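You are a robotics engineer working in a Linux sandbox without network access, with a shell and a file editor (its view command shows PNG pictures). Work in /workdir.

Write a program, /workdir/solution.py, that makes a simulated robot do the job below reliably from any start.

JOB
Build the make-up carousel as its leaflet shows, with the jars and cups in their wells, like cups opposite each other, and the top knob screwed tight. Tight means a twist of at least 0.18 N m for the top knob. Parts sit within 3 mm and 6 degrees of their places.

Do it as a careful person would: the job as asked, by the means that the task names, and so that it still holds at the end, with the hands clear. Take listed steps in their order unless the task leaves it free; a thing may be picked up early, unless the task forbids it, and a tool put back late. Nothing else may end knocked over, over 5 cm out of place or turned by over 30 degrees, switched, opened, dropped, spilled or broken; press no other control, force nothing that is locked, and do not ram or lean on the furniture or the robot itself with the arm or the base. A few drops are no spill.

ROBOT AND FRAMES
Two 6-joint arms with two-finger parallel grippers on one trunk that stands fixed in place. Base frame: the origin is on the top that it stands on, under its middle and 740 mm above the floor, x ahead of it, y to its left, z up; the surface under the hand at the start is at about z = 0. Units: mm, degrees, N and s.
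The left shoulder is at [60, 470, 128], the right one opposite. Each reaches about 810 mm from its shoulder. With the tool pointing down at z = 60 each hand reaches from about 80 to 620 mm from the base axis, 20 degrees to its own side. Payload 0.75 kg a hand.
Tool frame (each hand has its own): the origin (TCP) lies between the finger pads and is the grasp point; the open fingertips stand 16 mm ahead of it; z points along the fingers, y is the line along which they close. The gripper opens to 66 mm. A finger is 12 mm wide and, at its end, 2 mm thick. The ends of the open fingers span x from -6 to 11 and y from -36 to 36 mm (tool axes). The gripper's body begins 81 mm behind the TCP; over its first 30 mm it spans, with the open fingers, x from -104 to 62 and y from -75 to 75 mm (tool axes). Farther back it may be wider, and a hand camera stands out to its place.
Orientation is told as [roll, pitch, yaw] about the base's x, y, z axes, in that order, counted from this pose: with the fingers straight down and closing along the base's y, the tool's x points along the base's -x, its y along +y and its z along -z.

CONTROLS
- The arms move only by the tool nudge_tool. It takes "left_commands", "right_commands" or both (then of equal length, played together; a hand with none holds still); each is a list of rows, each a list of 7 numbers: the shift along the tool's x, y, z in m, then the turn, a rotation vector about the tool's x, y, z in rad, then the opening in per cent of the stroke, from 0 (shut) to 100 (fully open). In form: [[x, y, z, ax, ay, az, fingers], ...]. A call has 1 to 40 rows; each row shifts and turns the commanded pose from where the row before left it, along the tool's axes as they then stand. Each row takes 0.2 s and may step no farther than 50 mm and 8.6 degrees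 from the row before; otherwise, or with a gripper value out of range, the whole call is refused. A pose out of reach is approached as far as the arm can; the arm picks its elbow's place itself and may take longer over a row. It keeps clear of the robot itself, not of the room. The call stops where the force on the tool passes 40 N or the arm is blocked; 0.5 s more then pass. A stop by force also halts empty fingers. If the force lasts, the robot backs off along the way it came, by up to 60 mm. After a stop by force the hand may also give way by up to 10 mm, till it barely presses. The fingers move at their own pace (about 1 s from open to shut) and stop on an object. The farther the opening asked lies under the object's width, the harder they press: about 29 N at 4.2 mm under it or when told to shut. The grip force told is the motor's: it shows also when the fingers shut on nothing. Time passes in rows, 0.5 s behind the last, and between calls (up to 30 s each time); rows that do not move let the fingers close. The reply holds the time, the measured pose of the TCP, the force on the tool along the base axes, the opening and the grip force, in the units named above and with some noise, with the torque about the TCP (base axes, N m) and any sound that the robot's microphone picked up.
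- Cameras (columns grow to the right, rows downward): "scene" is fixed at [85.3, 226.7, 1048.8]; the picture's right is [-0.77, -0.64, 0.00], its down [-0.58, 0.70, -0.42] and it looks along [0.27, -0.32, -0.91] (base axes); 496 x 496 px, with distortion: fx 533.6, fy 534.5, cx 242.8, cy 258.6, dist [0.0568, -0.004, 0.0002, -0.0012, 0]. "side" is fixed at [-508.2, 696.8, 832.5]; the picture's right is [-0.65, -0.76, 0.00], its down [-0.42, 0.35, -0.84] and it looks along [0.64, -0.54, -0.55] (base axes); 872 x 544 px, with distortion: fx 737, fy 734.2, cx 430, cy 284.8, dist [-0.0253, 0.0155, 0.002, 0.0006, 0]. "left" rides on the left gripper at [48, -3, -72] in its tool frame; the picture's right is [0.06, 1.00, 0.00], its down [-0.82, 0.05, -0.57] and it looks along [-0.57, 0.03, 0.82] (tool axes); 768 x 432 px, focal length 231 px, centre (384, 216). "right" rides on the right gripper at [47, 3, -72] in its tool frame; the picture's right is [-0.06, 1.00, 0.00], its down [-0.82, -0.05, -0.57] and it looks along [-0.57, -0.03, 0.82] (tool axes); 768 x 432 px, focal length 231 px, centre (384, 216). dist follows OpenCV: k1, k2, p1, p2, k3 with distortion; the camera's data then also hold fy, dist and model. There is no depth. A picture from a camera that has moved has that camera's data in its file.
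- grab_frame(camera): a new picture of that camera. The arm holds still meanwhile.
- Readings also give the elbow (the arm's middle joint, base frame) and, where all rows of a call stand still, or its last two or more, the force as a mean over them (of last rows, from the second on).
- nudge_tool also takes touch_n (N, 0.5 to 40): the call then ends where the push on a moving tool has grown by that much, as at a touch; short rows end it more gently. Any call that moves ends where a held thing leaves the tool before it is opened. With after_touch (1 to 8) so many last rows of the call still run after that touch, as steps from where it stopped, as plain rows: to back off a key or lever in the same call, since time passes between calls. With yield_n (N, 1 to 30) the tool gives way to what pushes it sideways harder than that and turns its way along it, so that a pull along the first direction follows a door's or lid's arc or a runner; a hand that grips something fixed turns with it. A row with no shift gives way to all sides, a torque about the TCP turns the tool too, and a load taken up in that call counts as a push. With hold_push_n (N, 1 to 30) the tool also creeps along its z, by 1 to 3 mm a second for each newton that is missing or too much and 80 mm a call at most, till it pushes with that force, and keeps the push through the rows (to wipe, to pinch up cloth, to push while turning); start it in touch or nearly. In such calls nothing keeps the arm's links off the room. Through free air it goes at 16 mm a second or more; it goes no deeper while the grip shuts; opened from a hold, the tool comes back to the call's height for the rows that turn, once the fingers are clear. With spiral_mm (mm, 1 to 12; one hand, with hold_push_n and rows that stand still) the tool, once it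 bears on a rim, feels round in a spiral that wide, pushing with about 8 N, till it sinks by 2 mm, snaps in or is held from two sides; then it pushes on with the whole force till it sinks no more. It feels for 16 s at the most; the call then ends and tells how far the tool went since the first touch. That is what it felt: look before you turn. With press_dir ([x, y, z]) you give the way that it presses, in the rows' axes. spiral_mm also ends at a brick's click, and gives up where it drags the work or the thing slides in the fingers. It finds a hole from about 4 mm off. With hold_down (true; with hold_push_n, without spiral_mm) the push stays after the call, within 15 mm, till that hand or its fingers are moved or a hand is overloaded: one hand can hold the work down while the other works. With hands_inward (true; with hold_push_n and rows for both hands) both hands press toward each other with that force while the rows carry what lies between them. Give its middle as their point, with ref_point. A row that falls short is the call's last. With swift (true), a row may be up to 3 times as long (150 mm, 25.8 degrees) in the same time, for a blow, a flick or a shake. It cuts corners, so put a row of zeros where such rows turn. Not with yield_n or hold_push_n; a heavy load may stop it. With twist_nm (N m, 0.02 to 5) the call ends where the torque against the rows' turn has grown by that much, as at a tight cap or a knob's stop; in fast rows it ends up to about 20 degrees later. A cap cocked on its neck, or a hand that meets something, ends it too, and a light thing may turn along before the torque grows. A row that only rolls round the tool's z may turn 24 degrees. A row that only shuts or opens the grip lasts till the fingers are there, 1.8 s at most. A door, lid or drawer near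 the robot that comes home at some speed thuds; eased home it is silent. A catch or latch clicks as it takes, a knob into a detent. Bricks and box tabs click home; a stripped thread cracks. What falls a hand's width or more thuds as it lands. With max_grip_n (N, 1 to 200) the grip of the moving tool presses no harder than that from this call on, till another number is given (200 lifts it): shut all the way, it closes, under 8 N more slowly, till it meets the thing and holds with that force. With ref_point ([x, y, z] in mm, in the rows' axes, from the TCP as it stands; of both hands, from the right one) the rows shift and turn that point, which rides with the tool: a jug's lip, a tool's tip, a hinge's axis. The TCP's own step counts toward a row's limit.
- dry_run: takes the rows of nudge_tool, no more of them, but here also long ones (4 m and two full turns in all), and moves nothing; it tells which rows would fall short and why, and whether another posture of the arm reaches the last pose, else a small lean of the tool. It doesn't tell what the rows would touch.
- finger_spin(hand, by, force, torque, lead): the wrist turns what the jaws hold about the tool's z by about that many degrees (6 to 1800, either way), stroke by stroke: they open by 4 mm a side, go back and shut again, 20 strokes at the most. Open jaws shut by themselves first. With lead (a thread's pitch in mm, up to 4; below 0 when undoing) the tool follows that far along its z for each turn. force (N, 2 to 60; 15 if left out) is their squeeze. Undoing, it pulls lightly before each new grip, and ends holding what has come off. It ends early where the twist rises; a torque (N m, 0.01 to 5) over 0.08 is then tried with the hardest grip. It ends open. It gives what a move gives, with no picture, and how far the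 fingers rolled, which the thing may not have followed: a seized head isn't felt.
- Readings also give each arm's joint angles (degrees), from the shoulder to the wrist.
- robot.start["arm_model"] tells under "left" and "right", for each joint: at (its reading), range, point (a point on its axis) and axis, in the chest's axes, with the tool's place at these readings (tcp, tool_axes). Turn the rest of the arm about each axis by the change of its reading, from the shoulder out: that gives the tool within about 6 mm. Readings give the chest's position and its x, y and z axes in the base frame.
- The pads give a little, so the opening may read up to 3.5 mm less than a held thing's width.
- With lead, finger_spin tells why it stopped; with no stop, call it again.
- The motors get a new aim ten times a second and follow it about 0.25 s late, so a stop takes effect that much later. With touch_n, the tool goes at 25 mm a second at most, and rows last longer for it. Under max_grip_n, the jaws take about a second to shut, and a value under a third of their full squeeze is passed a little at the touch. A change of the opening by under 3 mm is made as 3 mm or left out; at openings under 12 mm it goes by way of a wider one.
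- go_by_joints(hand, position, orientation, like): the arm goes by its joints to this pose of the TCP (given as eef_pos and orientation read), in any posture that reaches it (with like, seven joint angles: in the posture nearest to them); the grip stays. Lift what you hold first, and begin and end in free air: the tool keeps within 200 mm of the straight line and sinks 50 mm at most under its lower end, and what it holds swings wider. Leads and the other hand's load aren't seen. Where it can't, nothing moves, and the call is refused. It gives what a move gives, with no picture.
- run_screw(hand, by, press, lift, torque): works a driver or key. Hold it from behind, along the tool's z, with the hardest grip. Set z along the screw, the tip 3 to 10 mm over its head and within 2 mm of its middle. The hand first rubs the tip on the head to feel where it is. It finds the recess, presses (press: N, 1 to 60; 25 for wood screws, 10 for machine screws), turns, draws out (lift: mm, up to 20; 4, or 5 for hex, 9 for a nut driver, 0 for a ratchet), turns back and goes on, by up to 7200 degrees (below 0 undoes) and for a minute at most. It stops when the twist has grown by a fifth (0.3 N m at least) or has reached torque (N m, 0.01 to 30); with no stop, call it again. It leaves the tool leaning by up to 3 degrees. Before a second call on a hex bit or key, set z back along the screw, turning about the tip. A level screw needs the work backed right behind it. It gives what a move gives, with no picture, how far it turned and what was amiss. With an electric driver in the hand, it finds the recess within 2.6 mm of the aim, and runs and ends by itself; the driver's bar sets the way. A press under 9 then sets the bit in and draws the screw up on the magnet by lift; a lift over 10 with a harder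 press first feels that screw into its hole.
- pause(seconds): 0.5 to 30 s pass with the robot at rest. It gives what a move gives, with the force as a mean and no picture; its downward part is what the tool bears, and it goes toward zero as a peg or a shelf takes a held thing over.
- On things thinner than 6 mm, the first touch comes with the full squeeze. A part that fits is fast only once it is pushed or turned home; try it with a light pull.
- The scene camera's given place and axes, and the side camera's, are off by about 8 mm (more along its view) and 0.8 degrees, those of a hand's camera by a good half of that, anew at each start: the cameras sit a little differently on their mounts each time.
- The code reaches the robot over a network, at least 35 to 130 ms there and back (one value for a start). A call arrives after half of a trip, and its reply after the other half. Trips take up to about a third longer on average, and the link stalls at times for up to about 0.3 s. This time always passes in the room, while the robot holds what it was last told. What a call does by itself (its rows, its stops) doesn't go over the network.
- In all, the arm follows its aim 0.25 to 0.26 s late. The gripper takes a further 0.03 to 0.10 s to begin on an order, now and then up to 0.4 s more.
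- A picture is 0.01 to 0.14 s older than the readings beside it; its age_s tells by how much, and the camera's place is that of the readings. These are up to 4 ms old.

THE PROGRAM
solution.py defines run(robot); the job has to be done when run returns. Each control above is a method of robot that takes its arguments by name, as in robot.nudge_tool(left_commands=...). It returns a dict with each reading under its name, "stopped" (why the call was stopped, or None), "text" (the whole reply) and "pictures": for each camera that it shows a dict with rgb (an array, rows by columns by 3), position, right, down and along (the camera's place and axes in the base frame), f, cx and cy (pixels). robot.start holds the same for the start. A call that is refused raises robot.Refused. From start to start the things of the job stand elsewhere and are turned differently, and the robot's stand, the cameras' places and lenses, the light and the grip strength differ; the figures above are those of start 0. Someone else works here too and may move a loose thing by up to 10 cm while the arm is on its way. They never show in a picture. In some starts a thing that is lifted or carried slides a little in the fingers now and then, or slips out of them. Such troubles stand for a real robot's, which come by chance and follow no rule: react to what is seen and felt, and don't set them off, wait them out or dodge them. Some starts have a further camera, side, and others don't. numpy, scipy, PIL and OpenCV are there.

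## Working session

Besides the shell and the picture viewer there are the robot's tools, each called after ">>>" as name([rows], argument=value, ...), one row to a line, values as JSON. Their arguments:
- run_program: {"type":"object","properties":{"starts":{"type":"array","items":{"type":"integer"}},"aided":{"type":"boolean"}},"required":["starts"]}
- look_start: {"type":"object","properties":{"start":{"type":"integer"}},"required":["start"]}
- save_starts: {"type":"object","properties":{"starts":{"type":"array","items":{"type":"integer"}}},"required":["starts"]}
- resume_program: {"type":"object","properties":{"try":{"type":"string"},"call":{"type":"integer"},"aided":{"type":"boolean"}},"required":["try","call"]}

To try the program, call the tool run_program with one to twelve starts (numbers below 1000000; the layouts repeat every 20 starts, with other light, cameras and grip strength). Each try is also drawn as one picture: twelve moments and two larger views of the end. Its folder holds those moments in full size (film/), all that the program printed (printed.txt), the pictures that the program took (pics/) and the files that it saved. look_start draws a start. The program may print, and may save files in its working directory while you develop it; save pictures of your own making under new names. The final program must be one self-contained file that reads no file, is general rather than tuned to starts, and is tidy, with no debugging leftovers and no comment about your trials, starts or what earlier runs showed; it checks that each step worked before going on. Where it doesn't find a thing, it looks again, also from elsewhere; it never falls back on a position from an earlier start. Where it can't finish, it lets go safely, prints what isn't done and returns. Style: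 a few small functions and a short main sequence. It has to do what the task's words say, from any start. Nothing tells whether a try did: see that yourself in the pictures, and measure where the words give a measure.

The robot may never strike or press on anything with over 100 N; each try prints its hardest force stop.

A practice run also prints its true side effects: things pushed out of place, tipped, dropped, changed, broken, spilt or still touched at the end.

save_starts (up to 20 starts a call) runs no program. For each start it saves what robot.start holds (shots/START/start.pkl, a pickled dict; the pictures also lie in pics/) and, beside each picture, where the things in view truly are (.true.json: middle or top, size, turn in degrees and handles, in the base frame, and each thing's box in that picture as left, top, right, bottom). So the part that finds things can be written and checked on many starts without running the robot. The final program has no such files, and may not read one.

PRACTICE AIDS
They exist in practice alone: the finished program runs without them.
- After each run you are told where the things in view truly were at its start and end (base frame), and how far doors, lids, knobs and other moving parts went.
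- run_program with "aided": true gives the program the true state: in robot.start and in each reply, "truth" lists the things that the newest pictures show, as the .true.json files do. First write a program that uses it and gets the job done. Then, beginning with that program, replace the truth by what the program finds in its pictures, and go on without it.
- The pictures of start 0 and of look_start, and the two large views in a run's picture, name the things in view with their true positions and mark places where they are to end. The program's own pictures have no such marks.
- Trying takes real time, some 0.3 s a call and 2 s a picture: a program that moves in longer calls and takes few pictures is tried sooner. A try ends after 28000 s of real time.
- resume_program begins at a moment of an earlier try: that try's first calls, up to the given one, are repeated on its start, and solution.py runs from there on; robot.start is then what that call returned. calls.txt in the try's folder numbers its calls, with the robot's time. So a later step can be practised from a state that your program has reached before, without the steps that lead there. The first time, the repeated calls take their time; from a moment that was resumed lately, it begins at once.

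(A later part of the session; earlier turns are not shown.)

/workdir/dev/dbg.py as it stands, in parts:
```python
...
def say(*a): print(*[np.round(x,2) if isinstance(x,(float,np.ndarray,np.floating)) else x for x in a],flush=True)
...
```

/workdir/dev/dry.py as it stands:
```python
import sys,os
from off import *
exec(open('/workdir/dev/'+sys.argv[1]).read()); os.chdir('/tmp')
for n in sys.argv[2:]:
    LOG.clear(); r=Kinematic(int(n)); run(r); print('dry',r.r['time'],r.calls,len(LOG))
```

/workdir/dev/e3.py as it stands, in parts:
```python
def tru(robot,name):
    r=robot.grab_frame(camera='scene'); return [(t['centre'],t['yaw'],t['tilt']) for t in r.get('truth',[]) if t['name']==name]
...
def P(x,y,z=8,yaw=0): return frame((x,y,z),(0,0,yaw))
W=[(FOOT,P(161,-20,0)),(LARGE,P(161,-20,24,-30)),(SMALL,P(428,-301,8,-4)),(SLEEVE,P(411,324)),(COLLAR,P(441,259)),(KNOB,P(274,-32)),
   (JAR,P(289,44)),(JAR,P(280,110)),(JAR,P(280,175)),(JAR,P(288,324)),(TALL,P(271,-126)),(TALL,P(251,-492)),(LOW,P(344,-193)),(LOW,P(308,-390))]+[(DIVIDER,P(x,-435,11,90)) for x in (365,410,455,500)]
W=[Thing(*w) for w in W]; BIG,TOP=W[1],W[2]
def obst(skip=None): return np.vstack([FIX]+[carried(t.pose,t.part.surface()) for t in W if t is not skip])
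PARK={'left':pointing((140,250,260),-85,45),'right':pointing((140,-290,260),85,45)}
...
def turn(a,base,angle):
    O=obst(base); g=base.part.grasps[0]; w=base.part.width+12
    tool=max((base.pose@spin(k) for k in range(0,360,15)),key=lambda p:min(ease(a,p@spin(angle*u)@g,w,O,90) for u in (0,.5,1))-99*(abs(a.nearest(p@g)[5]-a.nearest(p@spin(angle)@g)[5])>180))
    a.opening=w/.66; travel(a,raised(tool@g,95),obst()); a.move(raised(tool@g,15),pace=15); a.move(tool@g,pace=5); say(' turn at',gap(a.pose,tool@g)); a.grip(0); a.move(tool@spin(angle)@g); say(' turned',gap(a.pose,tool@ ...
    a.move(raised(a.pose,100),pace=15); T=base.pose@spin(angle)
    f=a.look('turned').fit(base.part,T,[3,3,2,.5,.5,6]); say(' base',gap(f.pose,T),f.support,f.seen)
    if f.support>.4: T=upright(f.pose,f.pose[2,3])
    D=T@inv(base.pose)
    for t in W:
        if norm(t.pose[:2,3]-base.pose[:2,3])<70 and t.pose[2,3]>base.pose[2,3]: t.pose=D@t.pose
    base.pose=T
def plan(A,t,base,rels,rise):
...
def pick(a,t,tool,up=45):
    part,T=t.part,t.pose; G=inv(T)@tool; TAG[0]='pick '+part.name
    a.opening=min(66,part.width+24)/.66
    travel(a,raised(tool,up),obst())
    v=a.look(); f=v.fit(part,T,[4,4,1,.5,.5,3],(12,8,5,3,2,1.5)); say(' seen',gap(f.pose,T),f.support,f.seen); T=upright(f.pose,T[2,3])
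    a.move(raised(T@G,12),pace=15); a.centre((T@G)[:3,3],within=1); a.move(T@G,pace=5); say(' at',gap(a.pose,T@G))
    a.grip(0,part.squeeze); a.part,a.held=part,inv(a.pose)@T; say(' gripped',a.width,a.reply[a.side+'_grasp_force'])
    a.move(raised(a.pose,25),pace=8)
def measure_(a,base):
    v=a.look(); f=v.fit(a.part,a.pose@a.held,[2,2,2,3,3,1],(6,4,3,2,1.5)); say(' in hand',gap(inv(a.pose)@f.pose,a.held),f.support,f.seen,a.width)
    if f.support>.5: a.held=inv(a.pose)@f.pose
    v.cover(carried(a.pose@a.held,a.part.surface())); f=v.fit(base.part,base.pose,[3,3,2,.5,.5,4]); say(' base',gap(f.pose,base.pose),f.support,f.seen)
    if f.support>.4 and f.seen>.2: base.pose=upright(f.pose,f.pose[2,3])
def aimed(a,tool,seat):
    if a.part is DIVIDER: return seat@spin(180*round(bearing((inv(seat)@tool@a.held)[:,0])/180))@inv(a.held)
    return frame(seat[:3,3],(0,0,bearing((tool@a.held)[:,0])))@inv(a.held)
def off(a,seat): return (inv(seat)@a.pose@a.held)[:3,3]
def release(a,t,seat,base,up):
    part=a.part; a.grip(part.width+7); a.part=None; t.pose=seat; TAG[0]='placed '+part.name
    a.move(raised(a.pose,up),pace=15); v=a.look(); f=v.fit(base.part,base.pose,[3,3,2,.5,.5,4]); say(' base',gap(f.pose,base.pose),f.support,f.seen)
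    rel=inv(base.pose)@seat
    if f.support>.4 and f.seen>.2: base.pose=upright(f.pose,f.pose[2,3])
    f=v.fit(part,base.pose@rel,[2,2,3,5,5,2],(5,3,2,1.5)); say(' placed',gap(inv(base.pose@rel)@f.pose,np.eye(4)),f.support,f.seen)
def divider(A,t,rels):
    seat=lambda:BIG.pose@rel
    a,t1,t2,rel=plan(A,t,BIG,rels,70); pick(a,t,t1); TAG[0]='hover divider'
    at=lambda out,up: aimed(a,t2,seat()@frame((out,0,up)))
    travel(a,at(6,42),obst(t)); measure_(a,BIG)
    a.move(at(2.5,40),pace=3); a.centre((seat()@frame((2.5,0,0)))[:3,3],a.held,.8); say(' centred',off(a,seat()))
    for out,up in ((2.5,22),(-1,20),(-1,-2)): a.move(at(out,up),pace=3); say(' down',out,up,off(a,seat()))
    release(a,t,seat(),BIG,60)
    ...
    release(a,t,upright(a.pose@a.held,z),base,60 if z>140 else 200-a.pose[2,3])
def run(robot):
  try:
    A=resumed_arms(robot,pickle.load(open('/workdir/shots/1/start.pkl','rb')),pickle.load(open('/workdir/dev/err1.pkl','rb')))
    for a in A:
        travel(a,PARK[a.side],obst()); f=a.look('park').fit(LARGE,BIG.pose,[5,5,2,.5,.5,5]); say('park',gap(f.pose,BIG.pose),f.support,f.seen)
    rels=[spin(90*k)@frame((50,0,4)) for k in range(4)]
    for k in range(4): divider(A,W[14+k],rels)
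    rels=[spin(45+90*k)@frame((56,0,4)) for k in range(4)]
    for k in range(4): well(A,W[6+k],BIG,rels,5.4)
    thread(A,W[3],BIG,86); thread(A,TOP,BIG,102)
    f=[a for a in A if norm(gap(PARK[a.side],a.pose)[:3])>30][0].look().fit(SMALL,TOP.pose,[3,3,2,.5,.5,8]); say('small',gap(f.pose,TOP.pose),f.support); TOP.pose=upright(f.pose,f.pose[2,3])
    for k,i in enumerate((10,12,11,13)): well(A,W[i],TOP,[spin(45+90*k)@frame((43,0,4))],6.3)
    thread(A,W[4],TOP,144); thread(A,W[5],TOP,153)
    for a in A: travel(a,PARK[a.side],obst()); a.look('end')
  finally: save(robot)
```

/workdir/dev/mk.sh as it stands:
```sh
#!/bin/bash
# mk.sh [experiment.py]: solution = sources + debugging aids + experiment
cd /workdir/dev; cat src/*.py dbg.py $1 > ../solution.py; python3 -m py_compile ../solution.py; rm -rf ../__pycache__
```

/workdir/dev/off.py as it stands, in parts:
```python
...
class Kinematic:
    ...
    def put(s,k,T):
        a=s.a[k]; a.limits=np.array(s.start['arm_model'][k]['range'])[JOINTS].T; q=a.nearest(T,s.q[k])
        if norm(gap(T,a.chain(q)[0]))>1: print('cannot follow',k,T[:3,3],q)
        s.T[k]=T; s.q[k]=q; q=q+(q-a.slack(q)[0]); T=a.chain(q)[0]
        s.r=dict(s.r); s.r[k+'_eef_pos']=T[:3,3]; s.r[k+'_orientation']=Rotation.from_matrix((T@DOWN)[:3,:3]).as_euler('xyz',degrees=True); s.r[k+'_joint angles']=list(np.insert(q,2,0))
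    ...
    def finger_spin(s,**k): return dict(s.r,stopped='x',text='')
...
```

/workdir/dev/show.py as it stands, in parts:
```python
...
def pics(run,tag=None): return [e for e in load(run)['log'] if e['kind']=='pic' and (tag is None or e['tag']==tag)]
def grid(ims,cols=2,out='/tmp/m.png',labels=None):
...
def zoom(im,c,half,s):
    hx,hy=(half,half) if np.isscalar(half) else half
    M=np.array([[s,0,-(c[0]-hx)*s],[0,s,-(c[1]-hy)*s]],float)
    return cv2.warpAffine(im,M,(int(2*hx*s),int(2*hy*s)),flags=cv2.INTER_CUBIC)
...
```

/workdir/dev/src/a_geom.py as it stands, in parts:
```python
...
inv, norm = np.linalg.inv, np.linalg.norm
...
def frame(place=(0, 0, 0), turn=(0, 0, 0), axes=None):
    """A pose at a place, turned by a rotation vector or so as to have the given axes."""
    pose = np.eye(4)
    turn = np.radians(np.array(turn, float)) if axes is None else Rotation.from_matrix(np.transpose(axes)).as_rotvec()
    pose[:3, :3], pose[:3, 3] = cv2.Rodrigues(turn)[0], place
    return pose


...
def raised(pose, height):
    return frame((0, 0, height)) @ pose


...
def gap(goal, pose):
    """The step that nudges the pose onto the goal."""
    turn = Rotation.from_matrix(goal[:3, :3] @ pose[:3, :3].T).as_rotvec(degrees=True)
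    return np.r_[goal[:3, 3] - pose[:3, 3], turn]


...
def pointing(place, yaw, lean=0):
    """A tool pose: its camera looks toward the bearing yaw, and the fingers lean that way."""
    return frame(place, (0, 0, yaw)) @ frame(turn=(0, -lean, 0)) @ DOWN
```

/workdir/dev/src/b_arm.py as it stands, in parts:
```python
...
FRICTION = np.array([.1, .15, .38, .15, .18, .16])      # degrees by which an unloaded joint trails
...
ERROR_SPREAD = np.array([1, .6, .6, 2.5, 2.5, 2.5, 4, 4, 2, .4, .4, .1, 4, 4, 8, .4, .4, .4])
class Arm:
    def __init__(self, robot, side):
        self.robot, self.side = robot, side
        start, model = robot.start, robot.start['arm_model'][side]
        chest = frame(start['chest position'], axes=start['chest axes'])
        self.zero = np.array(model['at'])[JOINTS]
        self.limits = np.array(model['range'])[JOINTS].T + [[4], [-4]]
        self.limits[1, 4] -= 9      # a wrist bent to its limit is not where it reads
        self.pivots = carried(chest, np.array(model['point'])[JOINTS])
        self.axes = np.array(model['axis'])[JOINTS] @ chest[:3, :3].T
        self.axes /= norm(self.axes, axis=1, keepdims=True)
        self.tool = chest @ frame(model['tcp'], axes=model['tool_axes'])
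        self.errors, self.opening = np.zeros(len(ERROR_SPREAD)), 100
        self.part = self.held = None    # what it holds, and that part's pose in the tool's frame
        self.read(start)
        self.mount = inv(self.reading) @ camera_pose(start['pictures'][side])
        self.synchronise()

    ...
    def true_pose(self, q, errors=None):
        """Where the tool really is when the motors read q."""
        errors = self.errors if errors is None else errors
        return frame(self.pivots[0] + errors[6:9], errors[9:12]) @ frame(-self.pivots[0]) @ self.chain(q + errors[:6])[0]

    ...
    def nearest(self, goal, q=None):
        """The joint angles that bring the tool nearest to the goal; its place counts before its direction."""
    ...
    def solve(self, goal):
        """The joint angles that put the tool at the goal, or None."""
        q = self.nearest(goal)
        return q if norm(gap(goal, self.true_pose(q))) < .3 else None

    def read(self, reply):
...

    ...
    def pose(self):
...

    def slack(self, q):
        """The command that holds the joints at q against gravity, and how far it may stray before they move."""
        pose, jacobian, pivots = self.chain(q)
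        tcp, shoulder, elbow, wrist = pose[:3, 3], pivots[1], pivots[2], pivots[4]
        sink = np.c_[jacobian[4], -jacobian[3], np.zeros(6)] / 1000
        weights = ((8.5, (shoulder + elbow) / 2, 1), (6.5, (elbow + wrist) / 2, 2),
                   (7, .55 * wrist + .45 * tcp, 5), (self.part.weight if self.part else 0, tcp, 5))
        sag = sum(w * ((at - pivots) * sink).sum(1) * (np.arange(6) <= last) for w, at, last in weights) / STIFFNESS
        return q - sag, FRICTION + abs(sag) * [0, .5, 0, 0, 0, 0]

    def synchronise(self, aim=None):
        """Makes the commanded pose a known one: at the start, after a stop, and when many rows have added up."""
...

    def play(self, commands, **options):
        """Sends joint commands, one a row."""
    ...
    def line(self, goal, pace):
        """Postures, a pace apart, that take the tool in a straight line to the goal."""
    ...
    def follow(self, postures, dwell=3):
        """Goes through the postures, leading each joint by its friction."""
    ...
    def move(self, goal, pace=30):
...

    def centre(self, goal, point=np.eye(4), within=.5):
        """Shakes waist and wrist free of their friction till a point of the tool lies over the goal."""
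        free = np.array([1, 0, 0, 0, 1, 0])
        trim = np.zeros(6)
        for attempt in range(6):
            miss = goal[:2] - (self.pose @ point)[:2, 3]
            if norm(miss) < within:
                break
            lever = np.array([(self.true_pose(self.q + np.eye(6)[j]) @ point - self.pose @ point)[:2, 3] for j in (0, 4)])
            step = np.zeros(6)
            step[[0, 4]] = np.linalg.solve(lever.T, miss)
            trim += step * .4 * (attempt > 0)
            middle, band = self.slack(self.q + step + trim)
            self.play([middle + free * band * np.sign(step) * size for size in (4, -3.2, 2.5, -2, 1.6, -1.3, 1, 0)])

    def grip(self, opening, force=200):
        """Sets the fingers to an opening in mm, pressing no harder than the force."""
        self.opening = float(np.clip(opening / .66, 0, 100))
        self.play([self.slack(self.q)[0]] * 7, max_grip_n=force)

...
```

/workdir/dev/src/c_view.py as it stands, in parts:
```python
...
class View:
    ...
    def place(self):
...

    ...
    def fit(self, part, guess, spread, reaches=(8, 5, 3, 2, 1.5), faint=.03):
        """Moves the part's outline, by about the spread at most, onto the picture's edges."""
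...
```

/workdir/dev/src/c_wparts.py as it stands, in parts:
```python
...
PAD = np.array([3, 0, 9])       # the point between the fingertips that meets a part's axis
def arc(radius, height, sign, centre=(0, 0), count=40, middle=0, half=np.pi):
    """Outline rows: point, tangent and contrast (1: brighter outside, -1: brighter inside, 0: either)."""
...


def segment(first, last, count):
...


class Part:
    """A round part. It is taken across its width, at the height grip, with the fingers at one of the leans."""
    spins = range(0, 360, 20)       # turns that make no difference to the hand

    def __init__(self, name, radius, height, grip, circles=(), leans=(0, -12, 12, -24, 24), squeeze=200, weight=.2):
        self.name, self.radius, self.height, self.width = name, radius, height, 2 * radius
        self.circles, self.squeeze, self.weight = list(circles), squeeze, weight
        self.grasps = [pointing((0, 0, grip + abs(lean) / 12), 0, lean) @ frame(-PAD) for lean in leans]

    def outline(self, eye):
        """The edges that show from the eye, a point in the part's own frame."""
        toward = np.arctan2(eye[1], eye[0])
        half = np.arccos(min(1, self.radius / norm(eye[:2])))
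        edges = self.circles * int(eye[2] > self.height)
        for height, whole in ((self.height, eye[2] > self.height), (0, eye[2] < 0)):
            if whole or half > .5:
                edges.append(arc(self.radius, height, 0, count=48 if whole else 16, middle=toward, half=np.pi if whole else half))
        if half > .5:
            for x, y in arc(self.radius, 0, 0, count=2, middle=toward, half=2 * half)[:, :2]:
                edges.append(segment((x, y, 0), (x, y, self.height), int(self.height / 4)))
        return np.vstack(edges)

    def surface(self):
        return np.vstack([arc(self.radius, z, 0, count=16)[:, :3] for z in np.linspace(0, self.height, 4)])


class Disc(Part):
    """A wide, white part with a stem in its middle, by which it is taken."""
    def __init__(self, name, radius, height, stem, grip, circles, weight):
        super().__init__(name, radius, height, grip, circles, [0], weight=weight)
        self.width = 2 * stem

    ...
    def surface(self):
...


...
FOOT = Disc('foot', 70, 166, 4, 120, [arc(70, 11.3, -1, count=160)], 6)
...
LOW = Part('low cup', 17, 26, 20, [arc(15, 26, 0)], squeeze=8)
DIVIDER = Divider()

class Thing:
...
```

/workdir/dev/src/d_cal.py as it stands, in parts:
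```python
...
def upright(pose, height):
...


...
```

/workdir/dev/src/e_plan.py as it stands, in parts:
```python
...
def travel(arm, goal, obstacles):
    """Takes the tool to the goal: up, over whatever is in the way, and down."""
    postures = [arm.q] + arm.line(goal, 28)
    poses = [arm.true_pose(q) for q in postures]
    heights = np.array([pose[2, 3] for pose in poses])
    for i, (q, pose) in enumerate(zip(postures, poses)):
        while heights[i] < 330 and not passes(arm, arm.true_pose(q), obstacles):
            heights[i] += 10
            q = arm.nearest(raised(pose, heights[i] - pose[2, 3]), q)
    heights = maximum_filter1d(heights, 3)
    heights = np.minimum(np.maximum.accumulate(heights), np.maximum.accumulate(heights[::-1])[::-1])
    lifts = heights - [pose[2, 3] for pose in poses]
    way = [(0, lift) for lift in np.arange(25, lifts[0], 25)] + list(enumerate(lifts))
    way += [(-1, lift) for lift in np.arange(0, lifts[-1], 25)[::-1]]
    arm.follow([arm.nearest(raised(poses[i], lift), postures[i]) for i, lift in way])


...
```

View /tmp/m.png

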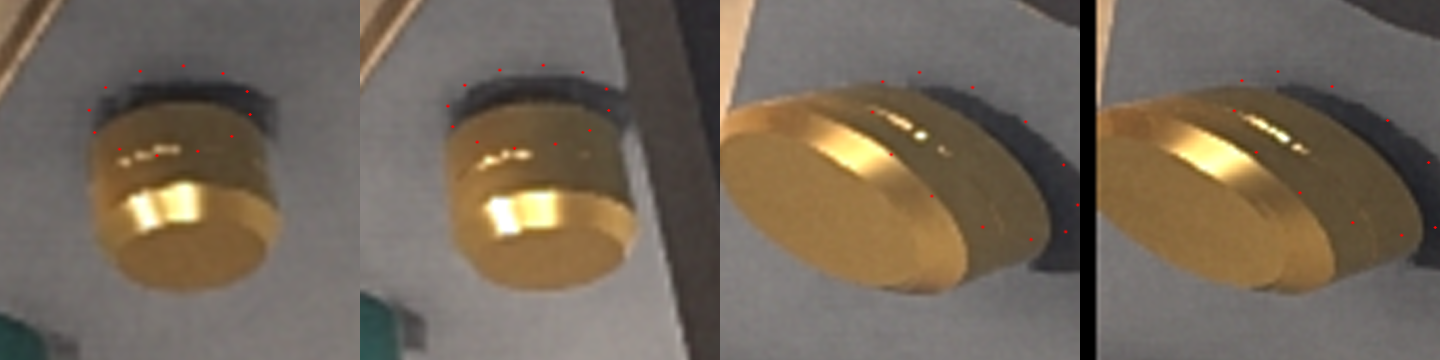

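```bash
cd /workdir/dev; python3 - <<'E'
p='/workdir/dev/src/b_arm.py'; s=open(p).read()
i=s.index('    def centre('); j=s.index('    def grip(')
s=s[:i]+'''    def settle(self, goal, within):
        """Goes to the goal, then shakes waist and wrist free of their friction till the load is right over its place."""
        self.move(goal, 6)
        point, free = self.held if self.part else frame(PAD), [0, 4]
        aim, trim = self.nearest(goal), 0
        for attempt in range(6):
            miss = (goal @ point - self.pose @ point)[:2, 3]
            if norm(miss) < within:
                break
            levers = [(self.true_pose(self.q + change) @ point - self.pose @ point)[:2, 3] for change in np.eye(6)[free]]
            step = np.linalg.solve(np.transpose(levers), miss)
            trim += .35 * step * (attempt > 0)
            aim[free] = self.q[free] + step + trim
            middle, band = self.slack(aim)
            swing = np.zeros(6)
            swing[free] = band[free] * np.sign(step)
            self.play([middle + swing * size for size in (4, -3.2, 2.5, -2, 1.6, -1.3, 1, 0)])

'''+s[j:]
s=s.replace("return q - sag, FRICTION","return q - sag - self.bias, FRICTION")
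s=s.replace("self.errors, self.opening = np.zeros(len(ERROR_SPREAD)), 100","self.errors, self.bias, self.opening = np.zeros(len(ERROR_SPREAD)), np.zeros(6), 100")
s=s.replace("((8.5, (shoulder + elbow) / 2, 1), (6.5, (elbow + wrist) / 2, 2),\n                   (7,","((8, (shoulder + elbow) / 2, 1), (5.5, (elbow + wrist) / 2, 2),\n                   (6.2,")
s=s.replace('''    def settle(''','''    def arrive(self, goal):
        """Ends a free move at the goal, and learns from it how far the joints rest off their aim."""
        self.synchronise(self.aim)
        self.move(goal, 20)
        self.bias += .25 * np.clip(self.q - self.nearest(goal), -.4, .4)

    def settle(''')
open(p,'w').write(s)
p='/workdir/dev/src/e_plan.py'; s=open(p).read()
s=s.replace("postures = [arm.q] + arm.line(goal, 28)","postures = [arm.q] + arm.line(raised(goal, 10), 28)")
s=s.replace('''    way += [(-1, lift) for lift in np.arange(0, lifts[-1], 25)[::-1]]
    arm.follow([arm.nearest(raised(poses[i], lift), postures[i]) for i, lift in way])
''','''    arm.follow([arm.nearest(raised(poses[i], lift), postures[i]) for i, lift in way], dwell=0)
    arm.arrive(goal)
''')
open(p,'w').write(s)
p='/workdir/dev/src/c_wparts.py'; s=open(p).read()
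i=s.index('class Part:'); j=s.index('    def surface(self):')
s=s[:i]+'''class Part:
    """A round part. It is taken across its width, at the height grip, with the fingers at one of the leans."""
    spins = range(0, 360, 20)       # turns that make no difference to the hand

    def __init__(self, name, radius, height, grip, bands=(), circles=(), leans=(0, -12, 12, -24, 24), squeeze=200, weight=.2):
        self.name, self.radius, self.height, self.width = name, radius, height, 2 * radius
        self.bands, self.circles = bands, list(circles)     # heights of the edges round its side; edges on its top
        self.squeeze, self.weight = squeeze, weight
        self.grasps = [pointing((0, 0, grip + abs(lean) / 12), 0, lean) @ frame(-PAD) for lean in leans]

    def outline(self, eye):
        """The edges that show from the eye, a point in the part's own frame."""
        toward = np.arctan2(eye[1], eye[0])
        half = np.arccos(min(1, self.radius / norm(eye[:2])))
        low, high = self.bands[0], self.bands[-1]
        edges = self.circles * int(eye[2] > self.height)
        for height in self.bands:
            if height == high < eye[2] or height == low > eye[2]:
                edges.append(arc(self.radius, height, 0, count=48))
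            elif half > .5:
                edges.append(arc(self.radius, height, 0, count=16, middle=toward, half=half))
        if half > .5:
            for x, y in arc(self.radius, 0, 0, count=2, middle=toward, half=2 * half)[:, :2]:
                edges.append(segment((x, y, low), (x, y, high), int((high - low) / 3)))
        return np.vstack(edges)

'''+s[j:]
s=s.replace("super().__init__(name, radius, height, grip, circles, [0], weight=weight)","super().__init__(name, radius, height, grip, circles=circles, leans=[0], weight=weight)")
i=s.index("RING = "); j=s.index("DIVIDER = ")
s=s[:i]+'''RING = Part('bearing ring', 24, 10, 8.5, (0, 10), [arc(5.3, 10, 0, count=16)])
SLEEVE = Part('spacer sleeve', 12.5, 16, 10, (0, 16), [arc(4.5, 14.5, 0, count=16)])
COLLAR = Part('collar', 12, 9, 8.5, (0, 9), [arc(4.5, 8, 0, count=16)])
KNOB = Part('top knob', 15, 24.3, 15, (7, 20.8), [arc(12, 24.3, 0)], leans=[0])
JAR = Part('powder jar', 16.4, 29, 22, (2, 20, 28.8), squeeze=20)
TALL = Part('tall cup', 17, 38, 26, (1.5, 38), [arc(15, 38, 0)], squeeze=15)
LOW = Part('low cup', 17, 26, 19, (1.5, 26), [arc(15, 26, 0)], squeeze=15)
'''+s[j:]
open(p,'w').write(s)

s=open('/workdir/dev/e3.py').read()
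s=s.replace("a.move(raised(T@G,12),pace=15); a.centre((T@G)[:3,3],within=1); a.move(T@G,pace=5)","a.move(raised(T@G,25),pace=20); a.settle(raised(T@G,12),1.2); a.move(T@G,pace=5)")
s=s.replace("a.move(raised(tool@g,15),pace=15); a.move(tool@g,pace=5)","a.move(raised(tool@g,25),pace=20); a.settle(raised(tool@g,15),1); a.move(tool@g,pace=5)")
i=s.index("def divider("); j=s.index("def run(")
s=s[:i]+'''def put(A,t,base,rels,entry,way,depth):
    a,t1,t2,rel=plan(A,t,base,rels,max(60,entry+10)); pick(a,t,t1); TAG[0]='hover '+t.part.name
    seat=lambda:base.pose@rel
    at=lambda out,up,side=0: aimed(a,t2,seat()@frame((out,side,up)))
    travel(a,at(way[0][0]*2,entry+12),obst(t))
    for dx,dy in ((0,0),(0,0),(1.5,0),(-1.5,0),(0,1.5),(0,-1.5)):
        measure_(a,base)
        a.settle(at(way[0][0]+dx,entry+5,dy),.5); say(' centred',off(a,seat()))
        for out,up in way: a.move(at(out+dx,up,dy),pace=3); say(' down',out,up,off(a,seat()))
        if off(a,seat())[2]<depth: break
        a.move(at(way[0][0],entry+10),pace=6)
    return a,at,seat()
def divider(A,t,rels):
    a,at,seat=put(A,t,BIG,rels,32,((2.5,20),(-2.5,19),(-2.5,-3)),5); release(a,t,seat,BIG,60)
def well(A,t,base,rels,top):
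    a,at,seat=put(A,t,base,rels,top,((0,-3),),2.5); release(a,t,seat,base,55)
def thread(A,t,base,z):
    e=166-z; a,at,seat=put(A,t,base,[inv(base.pose)@upright(base.pose,z)],e,((0,e-11),),e-(2 if t.part is KNOB else 5))
    if t.part is KNOB:
        for i in range(4):
            r=a.robot.finger_spin(hand=a.side,by=1800,force=25,torque=.25,lead=1.25); a.read(r); print(r['stopped'],r['text'][:420]); say(off(a,seat),a.width,tru(a.robot,'carousel foot'))
            if r['stopped']: break
        a.opening=a.width/.66; a.synchronise()
    else: a.move(at(0,-2),pace=7); say(' seated',off(a,seat))
    release(a,t,upright(a.pose@a.held,z),base,60 if z>140 else 200-a.pose[2,3])
'''+s[j:]
s=s.replace("(JAR,P(280,110))","(JAR,P(274,50))").replace("(KNOB,P(274,-32))","(KNOB,P(275,-34))")
s=s.replace("    for a in A:\n        travel(a,PARK","    W[7].pose=P(280,110)\n    for a in A:\n        travel(a,PARK")
s=s.replace("f=v.fit(part,T,[4,4,1,.5,.5,3],(12,8,5,3,2,1.5)); say(' seen',gap(f.pose,T),f.support,f.seen); T=upright(f.pose,T[2,3])","""f=v.fit(part,T,[4,4,1,.5,.5,3],(12,8,5,3,2,1.5)); say(' seen',gap(f.pose,T),f.support,f.seen); T=upright(f.pose,T[2,3])
    if f.support<.4 and part is JAR and t is W[7] and T[1,3]>80:
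        t.pose=P(274,50); return pick(a,t,t.pose@G)""")
open('/workdir/dev/e3.py','w').write(s)
E
python3 dry.py e3.py 1 | grep -v '^ ' | tail -20
```

```text
park [-7.38 -2.31  0.54  0.09 -0.01 -3.37] 0.09 1.0
park [-2.14  6.27  3.62  0.09 -0.05  3.14] 0.07 1.0
plan divider right -0.35 -0.63 lean 10.0 yaws 90.0 60.0 turn 0 seat 60.0
plan divider right -0.36 -1.22 lean 10.0 yaws 90.0 -30.0 turn 0 seat -30.0
plan divider right -0.49 -1.52 lean 10.0 yaws 90.0 60.0 turn 0 seat -120.0
plan divider right -0.38 -0.9 lean 10.0 yaws 90.0 105.0 turn -45 seat 105.0
plan powder jar left -0.34 -1.84 lean 24.0 yaws -100.0 -120.0 turn 0 seat 60.0
plan powder jar right -0.06 -1.66 lean 24.0 yaws 60.0 60.0 turn 0 seat -120.0
plan powder jar left -0.03 -6.54 lean 12.0 yaws -60.0 -30.0 turn 0 seat -30.0
plan powder jar left -0.9 -1.52 lean 24.0 yaws 100.0 -75.0 turn -45 seat 105.0
plan spacer sleeve left -0.62 -6.9 lean 24.0 yaws 80.0 -60.0 turn 0 seat 120.0
plan small tier right -0.03 -0.59 lean 0.0 yaws 16.0 80.0 turn 0 seat 80.0
small [ 0.07 -1.23 -0.58  0.1  -0.09 -3.9 ] 0.07
plan tall cup right -0.17 -0.05 lean 0.0 yaws 60.0 81.1 turn 0 seat 99.82
plan low cup right -0.01 -1.68 lean 0.0 yaws 40.0 11.1 turn 0 seat -168.9
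plan tall cup right -0.04 -0.17 lean 0.0 yaws -0.0 101.1 turn 0 seat -78.9
plan low cup right -0.02 -1.63 lean 0.0 yaws 20.0 11.1 turn 0 seat 11.1
plan collar left -0.04 -5.28 lean 0.0 yaws -20.0 -83.9 turn 0 seat -83.9Traceback (most recent call last):
  File "/workdir/dev/dry.py", line 5, in <module>
    LOG.clear(); r=Kinematic(int(n)); run(r); print('dry',r.r['time'],r.calls,len(LOG))
                                      ~~~^^^
  File "<string>", line 106, in run
  File "<string>", line 85, in thread
  File "<string>", line 69, in put
  File "<string>", line 37, in plan
ValueError: max() iterable argument is empty
```

```bash
cd /workdir/dev; python3 - <<'E'
s=open('/workdir/dev/e3.py').read()
s=s.replace("def run(robot):",'''def relocate(A,t,spot):
    gs=t.part.grasps; t.part.grasps=[pointing((0,0,17),0,l)@frame(-PAD) for l in (0,12,-12,24,-24,35,-35)]
    a,t1,t2,rel=plan(A,t,Thing(FOOT,spot),[np.eye(4)],45); t.part.grasps=gs; pick(a,t,t1)
    travel(a,aimed(a,t2,raised(spot,10)),obst(t)); a.move(aimed(a,t2,raised(spot,-1.5)),pace=3); say(' set down',off(a,spot)); t.pose=upright(a.pose@a.held,spot[2,3]); a.grip(a.part.width+14); a.part=None; a.move(raised(a.pose,45),pace=15)
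def run(robot):''').replace("thread(A,W[5],TOP,153)","relocate(A,W[5],P(380,-60)); thread(A,W[5],TOP,153)")
open('/workdir/dev/e3.py','w').write(s)
E
python3 dry.py e3.py 1 | grep -v '^ ' | tail -5 && ./mk.sh e3.py
```

```text
plan top knob right -0.36 -0.29 lean 24.0 yaws -0.0 -20.0 turn 0 seat -20.0
plan top knob right -0.05 -1.67 lean 0.0 yaws 60.0 76.1 turn 0 seat 76.1
x 
[0.03 0.01 2.15] 0.0 []
dry 658.4000000000096 274 328
```

>>> resume_program(try="013_start1", call=71, aided=true)

```text
start 1: the program ran to its end; ended at 1402 s after 473 calls; force stops 0; side effects: none; picture: runs/017_start1/film.png
truly, at the start (base frame, mm): carousel foot middle [390.0, -85.0, 91.0], turned -90.0 degrees; bearing ring middle [170.0, 125.0, 5.0], turned -19.0 degrees; spacer sleeve middle [411.0, 324.0, 16.0], turned 30.0 degrees; collar middle [441.0, 259.0, 13.0], turned 137.0 degrees; large tier middle [425.0, 140.0, 39.0], turned -90.0 degrees; small tier middle [428.0, -301.0, 29.0], turned -4.0 degrees; divider middle [365.0, -435.0, 31.0], turned -90.0 degrees; powder jar middle [289.0, 44.0, 23.0], turned 44.0 degrees; tall cup middle [271.0, -126.0, 27.0], turned 163.0 degrees; divider middle [410.0, -435.0, 31.0], turned -90.0 degrees; powder jar middle [280.0, 110.0, 23.0], turned -90.0 degrees; low cup middle [344.0, -193.0, 21.0], turned 121.0 degrees; divider middle [455.0, -435.0, 31.0], turned -90.0 degrees; powder jar middle [280.0, 175.0, 23.0], turned -90.0 degrees; tall cup middle [251.0, -492.0, 27.0], turned 39.0 degrees; divider middle [500.0, -435.0, 31.0], turned -90.0 degrees
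truly, at the end (base frame, mm): carousel foot middle [149.0, -26.0, 83.0], turned -139.0 degrees; spacer sleeve middle [149.0, -25.0, 94.0], turned 152.0 degrees; collar middle [149.0, -25.0, 148.0], turned 84.0 degrees; large tier middle [149.0, -25.0, 55.0], turned 163.0 degrees; small tier middle [148.0, -26.0, 123.0], turned -37.0 degrees; divider middle [197.0, -40.0, 48.0], turned 163.0 degrees; powder jar middle [100.0, -50.0, 42.0], turned 34.0 degrees; tall cup middle [191.0, -20.0, 125.0], turned 133.0 degrees; divider middle [134.0, -72.0, 48.0], turned 73.0 degrees; powder jar middle [198.0, 0.0, 42.0], turned -1.0 degrees; low cup middle [142.0, 17.0, 119.0], turned -173.0 degrees; divider middle [102.0, -10.0, 48.0], turned 162.0 degrees; powder jar middle [124.0, 24.0, 42.0], turned -133.0 degrees; tall cup middle [105.0, -31.0, 125.0], turned 50.0 degrees; divider middle [165.0, 25.0, 55.0], turned -108.0 degrees; powder jar middle [175.0, -74.0, 42.0], turned -110.0 degrees

 set down [-0.49 -0.43 -0.16]
plan top knob right -0.05 -1.68 lean 0.0 yaws 59.82 72.57 turn 0 seat 72.57
 seen [-0.17 -0.4  -0.73 -0.02  0.02 -0.  ] 0.92 1.0
 at [ 0.12  0.91 -0.54 -0.04  0.17 -0.14]
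 gripped 29.2 24.9
 in hand [0.09 0.18 0.72 0.1  0.23 0.  ] 0.85 0.64 29.2
 base [-0.01  0.1  -0.28 -0.35 -0.07 -1.76] 0.58 0.59
 centred [-0.31 -0.04 17.15]
 down 0 2 [ 0.34 -0.41  6.83]
None time: 1156.7
left_eef_pos: [143.5, 245.8, 257.9]
left_orientation: [5.3, -44.4, -89.8]
left_contact_force: [0.1, 0.3, 0.0]
left_mean force: [0.05, 0.11, 0.1]
left_ft_torque: [-0.01, -0.02, 0.01]
left_grip_width: 30.6
left_grasp_force: 0.0
left_joint angles: [52.7, -49.9, 0.0, 133.6, 24.1, 58.1, -40.7]
left_elbow: [-56.1, 622.0, 367.0]
right_eef_pos: [163.1, -18.8, 173.6]
right_orientation: [-0.1, -1.3, -80.2]
right_c
[ 0.22  5.25 -2.49] 65.9 [([157.0, -17.0, 83.0], -66.0, 0)]
None time: 1217.2
left_eef_pos: [143.5, 245.8, 257.9]
left_orientation: [5.3, -44.4, -89.8]
left_contact_force: [0.8, 0.4, -0.3]
left_mean force: [-0.03, 0.18, 0.23]
left_ft_torque: [-0.01, 0.01, 0.03]
left_grip_width: 30.6
left_grasp_force: 0.1
left_joint angles: [52.7, -49.9, 0.0, 133.6, 24.1, 58.1, -40.7]
left_elbow: [-56.1, 622.0, 367.0]
right_eef_pos: [158.0, -19.2, 157.3]
right_orientation: [-0.2, -0.9, -71.3]
right
[ -5.49   5.94 -18.73] 65.9 [([156.0, -17.0, 83.0], -66.0, 0)]
None time: 1295.4
left_eef_pos: [143.5, 245.8, 257.9]
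left_orientation: [5.3, -44.4, -89.9]
left_contact_force: [-0.7, 0.6, -0.3]
left_mean force: [-0.08, -0.01, -0.01]
left_ft_torque: [0.0, 0.0, -0.01]
left_grip_width: 30.6
left_grasp_force: 0.0
left_joint angles: [52.7, -49.9, 0.0, 133.6, 24.1, 58.1, -40.8]
left_elbow: [-56.1, 622.0, 367.0]
right_eef_pos: [153.0, -22.8, 150.4]
right_orientation: [-1.2, -1.0, -68.5]
righ
[-11.67   3.2  -25.64] 65.9 [([153.0, -20.0, 83.0], -77.0, 0)]
the twist at the wrist rose to the torque asked for time: 1386.5
left_eef_pos: [143.5, 245.8, 257.9]
left_orientation: [5.3, -44.4, -89.9]
left_contact_force: [-0.8, 0.1, 0.4]
left_mean force: [0.1, 0.0, 0.26]
left_ft_torque: [0.02, -0.05, -0.01]
left_grip_width: 30.6
left_grasp_force: 0.0
left_joint angles: [52.7, -49.9, 0.0, 133.6, 24.1, 58.1, -40.8]
left_elbow: [-56.1, 622.0, 367.0]
right_eef_pos: [155.3, -24.4, 151.5]
right_orientation: [-0.9, 0.8, 27.1]
right_con
[-12.67  -3.61 -24.51] 65.9 [([149.0, -26.0, 83.0], -139.0, 0)]
 base [-3.28 -0.56 -2.17 -0.09 -0.26 -0.89] 0.18 0.82
 placed [-0.62 -0.45 -1.47  0.36 -0.24  0.  ] 0.98 1.0
```

```bash
cd /workdir/runs/017_start1; grep -v -e '^ base' printed.txt | cut -c1-78 | tr -s ' ' | head -130
```

```text
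park [-0.14 0.74 -0.58 -0.06 0.07 -0.15] 0.85 1.0
park [-0.65 -0.01 0.08 0.21 -0.02 -0.16] 0.9 1.0
plan divider right -0.35 -0.63 lean 10.0 yaws 90.0 60.0 turn 0 seat 60.0
 seen [ 0.25 -3.77 0.15 0.03 -0. 0.23] 0.88 1.0
 at [-0.33 0.64 0.34 -0. 0.01 -0.13]
 gripped 2.9 24.8
 in hand [ 0.16 0.3 -0.19 0.4 -0.24 0.73] 0.77 0.5 2.9
 centred [ 2.34 0.21 39.31]
 down 2.5 20 [ 1.53 -0.03 22.25]
 down -2.5 19 [-3.37 0.48 20.41]
 down -2.5 -3 [-3.07 0.84 0.92]
 placed [ 0.27 0.04 1.74 -0.16 -0.57 -0.69] 1.0 1.0
plan divider right -0.36 -1.47 lean 10.0 yaws 90.0 -29.53 turn 0 seat -29.53
 seen [ 0.39 -3.44 0.23 0.04 0. 0.26] 0.62 1.0
 at [ 0.3 0.72 1.01 -0.11 -0.12 -0.11]
 gripped 2.9 25.1
 in hand [ 0.37 -0.03 0.11 -0.09 -0.7 0.48] 0.77 0.5 2.9
 centred [ 2.18 -0.29 38.6 ]
 down 2.5 20 [ 2.47 0.27 21.02]
 down -2.5 19 [ 2.13 0.82 20.17]
 down -2.5 -3 [ 1.67 7.45 11.2 ]
 in hand [-0.74 -0.03 0.06 -0.06 0.82 0.26] 0.77 0.5 2.9
 centred [ 2.57 -0.45 39.81]
 down 2.5 20 [ 2.38 -0.68 21.22]
 down -2.5 19 [-3.81 -0.42 19.44]
 down -2.5 -3 [-3.07 0.77 1.24]
 placed [-0.65 0.06 -3.02 -0.28 1.34 0.17] 1.0 1.0
plan divider right -0.49 -1.67 lean 10.0 yaws 90.0 64.61 turn 0 seat -115.39
 seen [ 0.15 -0.05 -0.8 -0.27 0.02 0.16] 0.79 1.0
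 at [ 0.5 0.34 -0.27 0.07 0.15 -0.16]
 gripped 2.9 24.7
 in hand [-0.11 0.49 0.16 -0.72 -0.3 0.32] 0.8 0.32 2.9
 centred [ 2.44 -0.38 37.19]
 down 2.5 20 [ 1.74 -0.76 21.08]
 down -2.5 19 [-0.82 -1.04 19.03]
 down -2.5 -3 [-0.94 -1.57 0.29]
 placed [ 0.23 -0.48 -0.38 -0.44 -0.94 0.17] 0.98 1.0
plan divider right -0.38 -0.57 lean 10.0 yaws 90.0 108.39 turn -45 seat 108.39
 turn at [-0.43 0.63 3.08 0.12 -0.04 0.09]
 turned [ 0.52 0.28 3.08 0.32 -0.1 0.18]
 seen [ 0.03 -3.39 0.21 0.03 -0. 0.23] 0.73 1.0
 at [-0.58 -0.2 0.83 -0.12 -0.05 -0.12]
 gripped 2.9 24.8
 in hand [ 0.45 0.33 0.22 0.34 -0.85 0.38] 0.81 0.5 2.9
 centred [ 2.58 0.43 34.97]
 down 2.5 20 [ 3.31 0.6 22.03]
 down -2.5 19 [ 0.66 2.16 19.24]
 down -2.5 -3 [-2.1 -1.71 7.56]
 in hand [-0.33 0.03 0.49 0. -0.08 0.24] 0.88 0.5 2.9
 centred [ 2.49 0.59 38.75]
 down 2.5 20 [ 1.68 0.64 20.07]
 down -2.5 19 [-0.34 1.32 19.33]
 down -2.5 -3 [-0.58 -0.8 6.06]
 in hand [-0.95 -0.05 0.35 -0.06 0.92 0.17] 0.79 0.46 2.9
 centred [ 4.37 0.04 36.27]
 down 2.5 20 [ 3.92 0.18 24.48]
 down -2.5 19 [-0.24 -0.08 18.08]
 down -2.5 -3 [ 0.29 -1.06 5.18]
 in hand [-0.98 -0.08 0.34 -0.12 0.9 0.43] 0.92 0.46 2.9
 centred [ 1.69 0.12 39.74]
 down 2.5 20 [ 0.67 0.45 21.55]
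 down -2.5 19 [-2.01 1.69 17.24]
 down -2.5 -3 [-0.69 1.28 4.14]
 placed [ 1.46 -0.02 5.67 0.02 -0.95 -1.29] 0.98 1.0
plan powder jar right -0.51 -2.18 lean 24.0 yaws 40.0 63.1 turn 0 seat -116.9
 seen [-1.13 0.19 -0.49 0.02 -0. 0. ] 0.88 1.0
 at [ 0.67 1.42 1.98 0.54 -0.06 -0.28]
 gripped 32.0 19.4
 in hand [ 0.23 0.6 -0.09 -0.01 -0.26 0. ] 0.97 0.71 32.0
 centred [-0.22 -0.25 10.95]
 down 0 -3 [-1.51 -0.87 -0.9 ]
 placed [ 0.28 -0.13 0.23 -0.07 -1.42 -0. ] 0.89 1.0
plan powder jar left -0.01 -2.35 lean 24.0 yaws -60.0 61.76 turn 0 seat 61.76
 seen [-0.8 -0.26 -1.11 0.03 0. -0. ] 0.54 1.0
 at [-1.02 0.58 1.35 0.15 -0.01 0.11]
 gripped 32.0 17.4
 in hand [ 0.19 -0.14 0.98 -0.34 -0.25 -0.15] 1.0 0.62 32.0
 centred [-0.35 0. 11.6 ]
 down 0 -3 [-0.86 -1.41 -0.32]
 placed [-0.16 -0.35 0.5 0.04 -0.81 0. ] 0.94 1.0
plan powder jar left -0.32 -1.45 lean 24.0 yaws -20.0 -73.84 turn -45 seat 106
 turn at [-0.38 -0.63 2.81 -0.28 -0.18 0.12]
 turned [-0.21 -0.29 2.85 -0.12 -0.07 0.18]
 seen [-0.93 -0.18 -0.52 0.02 0.04 -0. ] 0.86 1.0
 at [-0.24 -0.13 0.11 0.02 0.1 0.03]
 gripped 32.0 19.2
 in hand [ 0.24 0.15 0.07 -0.31 -0.41 0.14] 0.92 0.64 32.0
 centred [-0.29 0.26 10.63]
 down 0 -3 [-2.15 -0.18 -0.23]
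 placed [-0.07 0.09 -0.31 -0.03 -1.26 -0. ] 0.89 1.0
plan powder jar left -0.9 -3.52 lean 24.0 yaws 100.0 -144.03 turn 90 seat 16.2
 turn at [ 0.44 -0.32 2.32 -0.1 -0.19 0.06]
 turned [-0.38 0.11 2.38 -0.07 -0.1 -0. ]
 seen [ 0.42 -0.11 -0.49 -0.03 -0.05 -0. ] 0.91 1.0
 at [-0.85 0.89 0.49 0.12 0.18 -0.18]
 gripped 32.0 19.5
 in hand [ 0.64 1.15 -0.42 0.03 2.81 0.01] 0.7 0.67 32.0
 centred [ 0.15 0.29 11.04]
 down 0 -3 [ 0.24 -1.89 0.04]
 placed [-0.42 -0.23 -0.33 0.31 -0.52 0. ] 0.85 1.0
plan spacer sleeve left -0.62 -6.35 lean 24.0 yaws 80.0 -87.93 turn 0 seat 92.
 seen [-1.28 1.26 -0.51 0.01 -0. 0. ] 1.0 1.0
 at [ 0.26 0.32 -0.03 0.17 -0.17 0.05]
 gripped 23.8 24.9
 in hand [ 0.24 -0.35 0.96 -0.23 0.67 0.1 ] 0.98 0.66 23.8
 centred [-0.28 -0.32 85.54]
 down 0 69 [ 0.62 -0.65 70.69]
 seated [ 0.95 -1.29 -0.67]
 placed [-0.1 -0.99 -0.48 -0.04 -0.35 -0. ] 0.7 1.0
plan small tier right -0.03 -0.77 lean 0.0 yaws 16.0 31.02 turn 0 seat 31.02
 seen [ 0.02 0.79 -0.35 0.01 0.08 0.26] 0.92 0.85
 at [-1.46 -1.21 0.49 -0.09 0.28 -0.3 ]
 gripped 20.9 24.6
 in hand [ 0.83 -0.59 0.4 -0.14 0.07 -0.21] 0.84 0.58 20.9
 centred [ 0.37 -0.13 68.95]
 down 0 53 [ 0.23 0.6 52.64]
 seated [ 0.5 0.44 -0.35]
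 placed [ 0.32 0.15 -0.62 0.03 -0.12 0.5 ] 0.87 0.79
small [ 0.09 0.02 -0.62 -0. -0.12 0.51] 0.89
plan tall cup right -0.16 -0.04 lean 0.0 yaws 60.0 76.9 turn 0 seat 58.18
 seen [-0.51 0.52 -0.62 0.03 -0.04 0. ] 0.94 1.0
 at [ 0.2 -0.3 -0.35 -0.17 0.05 -0.36]
 gripped 32.8 14.7
 in hand [ 0.07 -0.26 0.92 -0.02 0.18 -0. ] 0.92 0.62 32.8
 centred [-0.35 -0.07 10.45]
 down 0 -3 [-0.16 0.05 -0.75]
 placed [-0.85 -0.18 -0.35 -0.3 0.63 0. ] 0.96 1.0
plan low cup right -0.01 -1.69 lean 0.0 yaws 40.0 147.04 turn 0 seat 147.04
 seen [-0.37 0.49 -0.7 -0.01 -0.04 -0. ] 0.97 1.0
 at [-0.38 -0.66 -0.71 -0.09 0.16 -0.18]
```

```bash
cd /workdir/runs/017_start1; grep -v -e '^ base' printed.txt | cut -c1-78 | tr -s ' ' | sed -n 131,170p; tail -22 calls.txt; cd /workdir/dev; python3 -c "
from show import *
P=pics('017_start1')
grid([zoom(e['pic']['rgb'],(384,130),(190,125),2) for e in P[-4:]],2,labels=[e['tag'] for e in P[-4:]])"
```

```text
 gripped 32.8 14.3
 in hand [-0.5 0.13 0.83 -0.08 0.02 -0. ] 0.8 0.63 32.8
 centred [ 0.01 0.35 11.06]
 down 0 -3 [ 0.63 -1.14 -0.22]
 placed [-1.22 -1.04 0.37 -1.06 3.38 -0. ] 0.82 1.0
plan tall cup right -0.04 -0.03 lean 0.0 yaws -0.0 77.02 turn 0 seat -124.44
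 seen [ 0.86 0.11 -0.69 0.01 0. -0. ] 0.95 1.0
 at [-0.77 0.07 -0.69 0.12 0.4 -0.14]
 gripped 33.1 14.2
 in hand [0.14 0.14 0.97 0.06 0.02 0. ] 0.89 0.63 33.1
 centred [-0.41 0.12 11.22]
 down 0 -3 [-0.39 -0.06 -1.57]
 placed [ 0.33 0.35 -0.11 0.45 -0.93 0. ] 0.88 1.0
plan low cup right -0.02 -2.03 lean 0.0 yaws 20.0 146.98 turn 0 seat -33.02
 seen [-0.75 -0.64 -0.77 0.01 -0.04 -0. ] 0.96 1.0
 at [-0.01 -0.5 -0.52 -0.11 0.25 -0.16]
 gripped 32.8 14.7
 in hand [-0.34 -0.22 0.35 -0.32 -0.13 -0. ] 0.79 0.63 32.8
 centred [ 0.37 0.27 11.78]
 down 0 -3 [ 0.01 1.05 -0.99]
 placed [ 0.76 0.65 0.03 0.1 -2.13 0. ] 0.86 1.0
plan collar left -0.04 -5.3 lean 0.0 yaws -20.0 -87.52 turn 0 seat -87.52
 seen [-1.12 0.64 -1.13 -0. -0.04 0. ] 0.94 1.0
 at [ 0.2 -0.46 0.09 0.03 0.08 -0.03]
 gripped 22.7 25.2
 in hand [-0.24 -0.47 0.63 0.05 1.25 0. ] 0.82 0.64 22.7
 centred [-0.3 0.02 24.72]
 down 0 11 [ 0.08 -0.8 11.84]
 seated [ 0.03 -0.61 -0.37]
 placed [ 0.04 0.28 -2.13 2.91 0.4 0. ] 0.83 1.0
plan top knob right -0.25 -0.29 lean 24.0 yaws -0.0 -20.0 turn 0 seat -20.0
 seen [-0.07 0.22 -0.35 -0.01 -0.01 -0. ] 1.0 1.0
 at [-0.49 -0.72 0.27 -0.02 0.11 -0.03]
 gripped 28.4 24.7
 set down [-0.49 -0.43 -0.16]
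plan top knob right -0.05 -1.68 lean 0.0 yaws 59.82 72.57 turn 0 seat 72.57
 seen [-0.17 -0.4 -0.73 -0.02 0.02 -0. ] 0.92 1.0
 at [ 0.12 0.91 -0.54 -0.04 0.17 -0.14]
 gripped 29.2 24.9
 in hand [0.09 0.18 0.72 0.1 0.23 0. ] 0.85 0.64 29.2
523 1087.0 s nudge_tool
524 1089.6 s nudge_tool
525 1156.7 s finger_spin
526 1156.7 s grab_frame
527 1217.2 s finger_spin
528 1217.2 s grab_frame
529 1295.4 s finger_spin
530 1295.4 s grab_frame
531 1386.5 s finger_spin
532 1386.5 s grab_frame
533 1387.3 s go_by_joints
534 1389.2 s nudge_tool
535 1391.6 s nudge_tool
536 1391.6 s grab_frame
537 1392.8 s nudge_tool
538 1393.6 s go_by_joints
539 1395.2 s nudge_tool
540 1395.2 s grab_frame
541 1399.7 s nudge_tool
542 1400.5 s go_by_joints
543 1402.0 s nudge_tool
544 1402.1 s grab_frame
```

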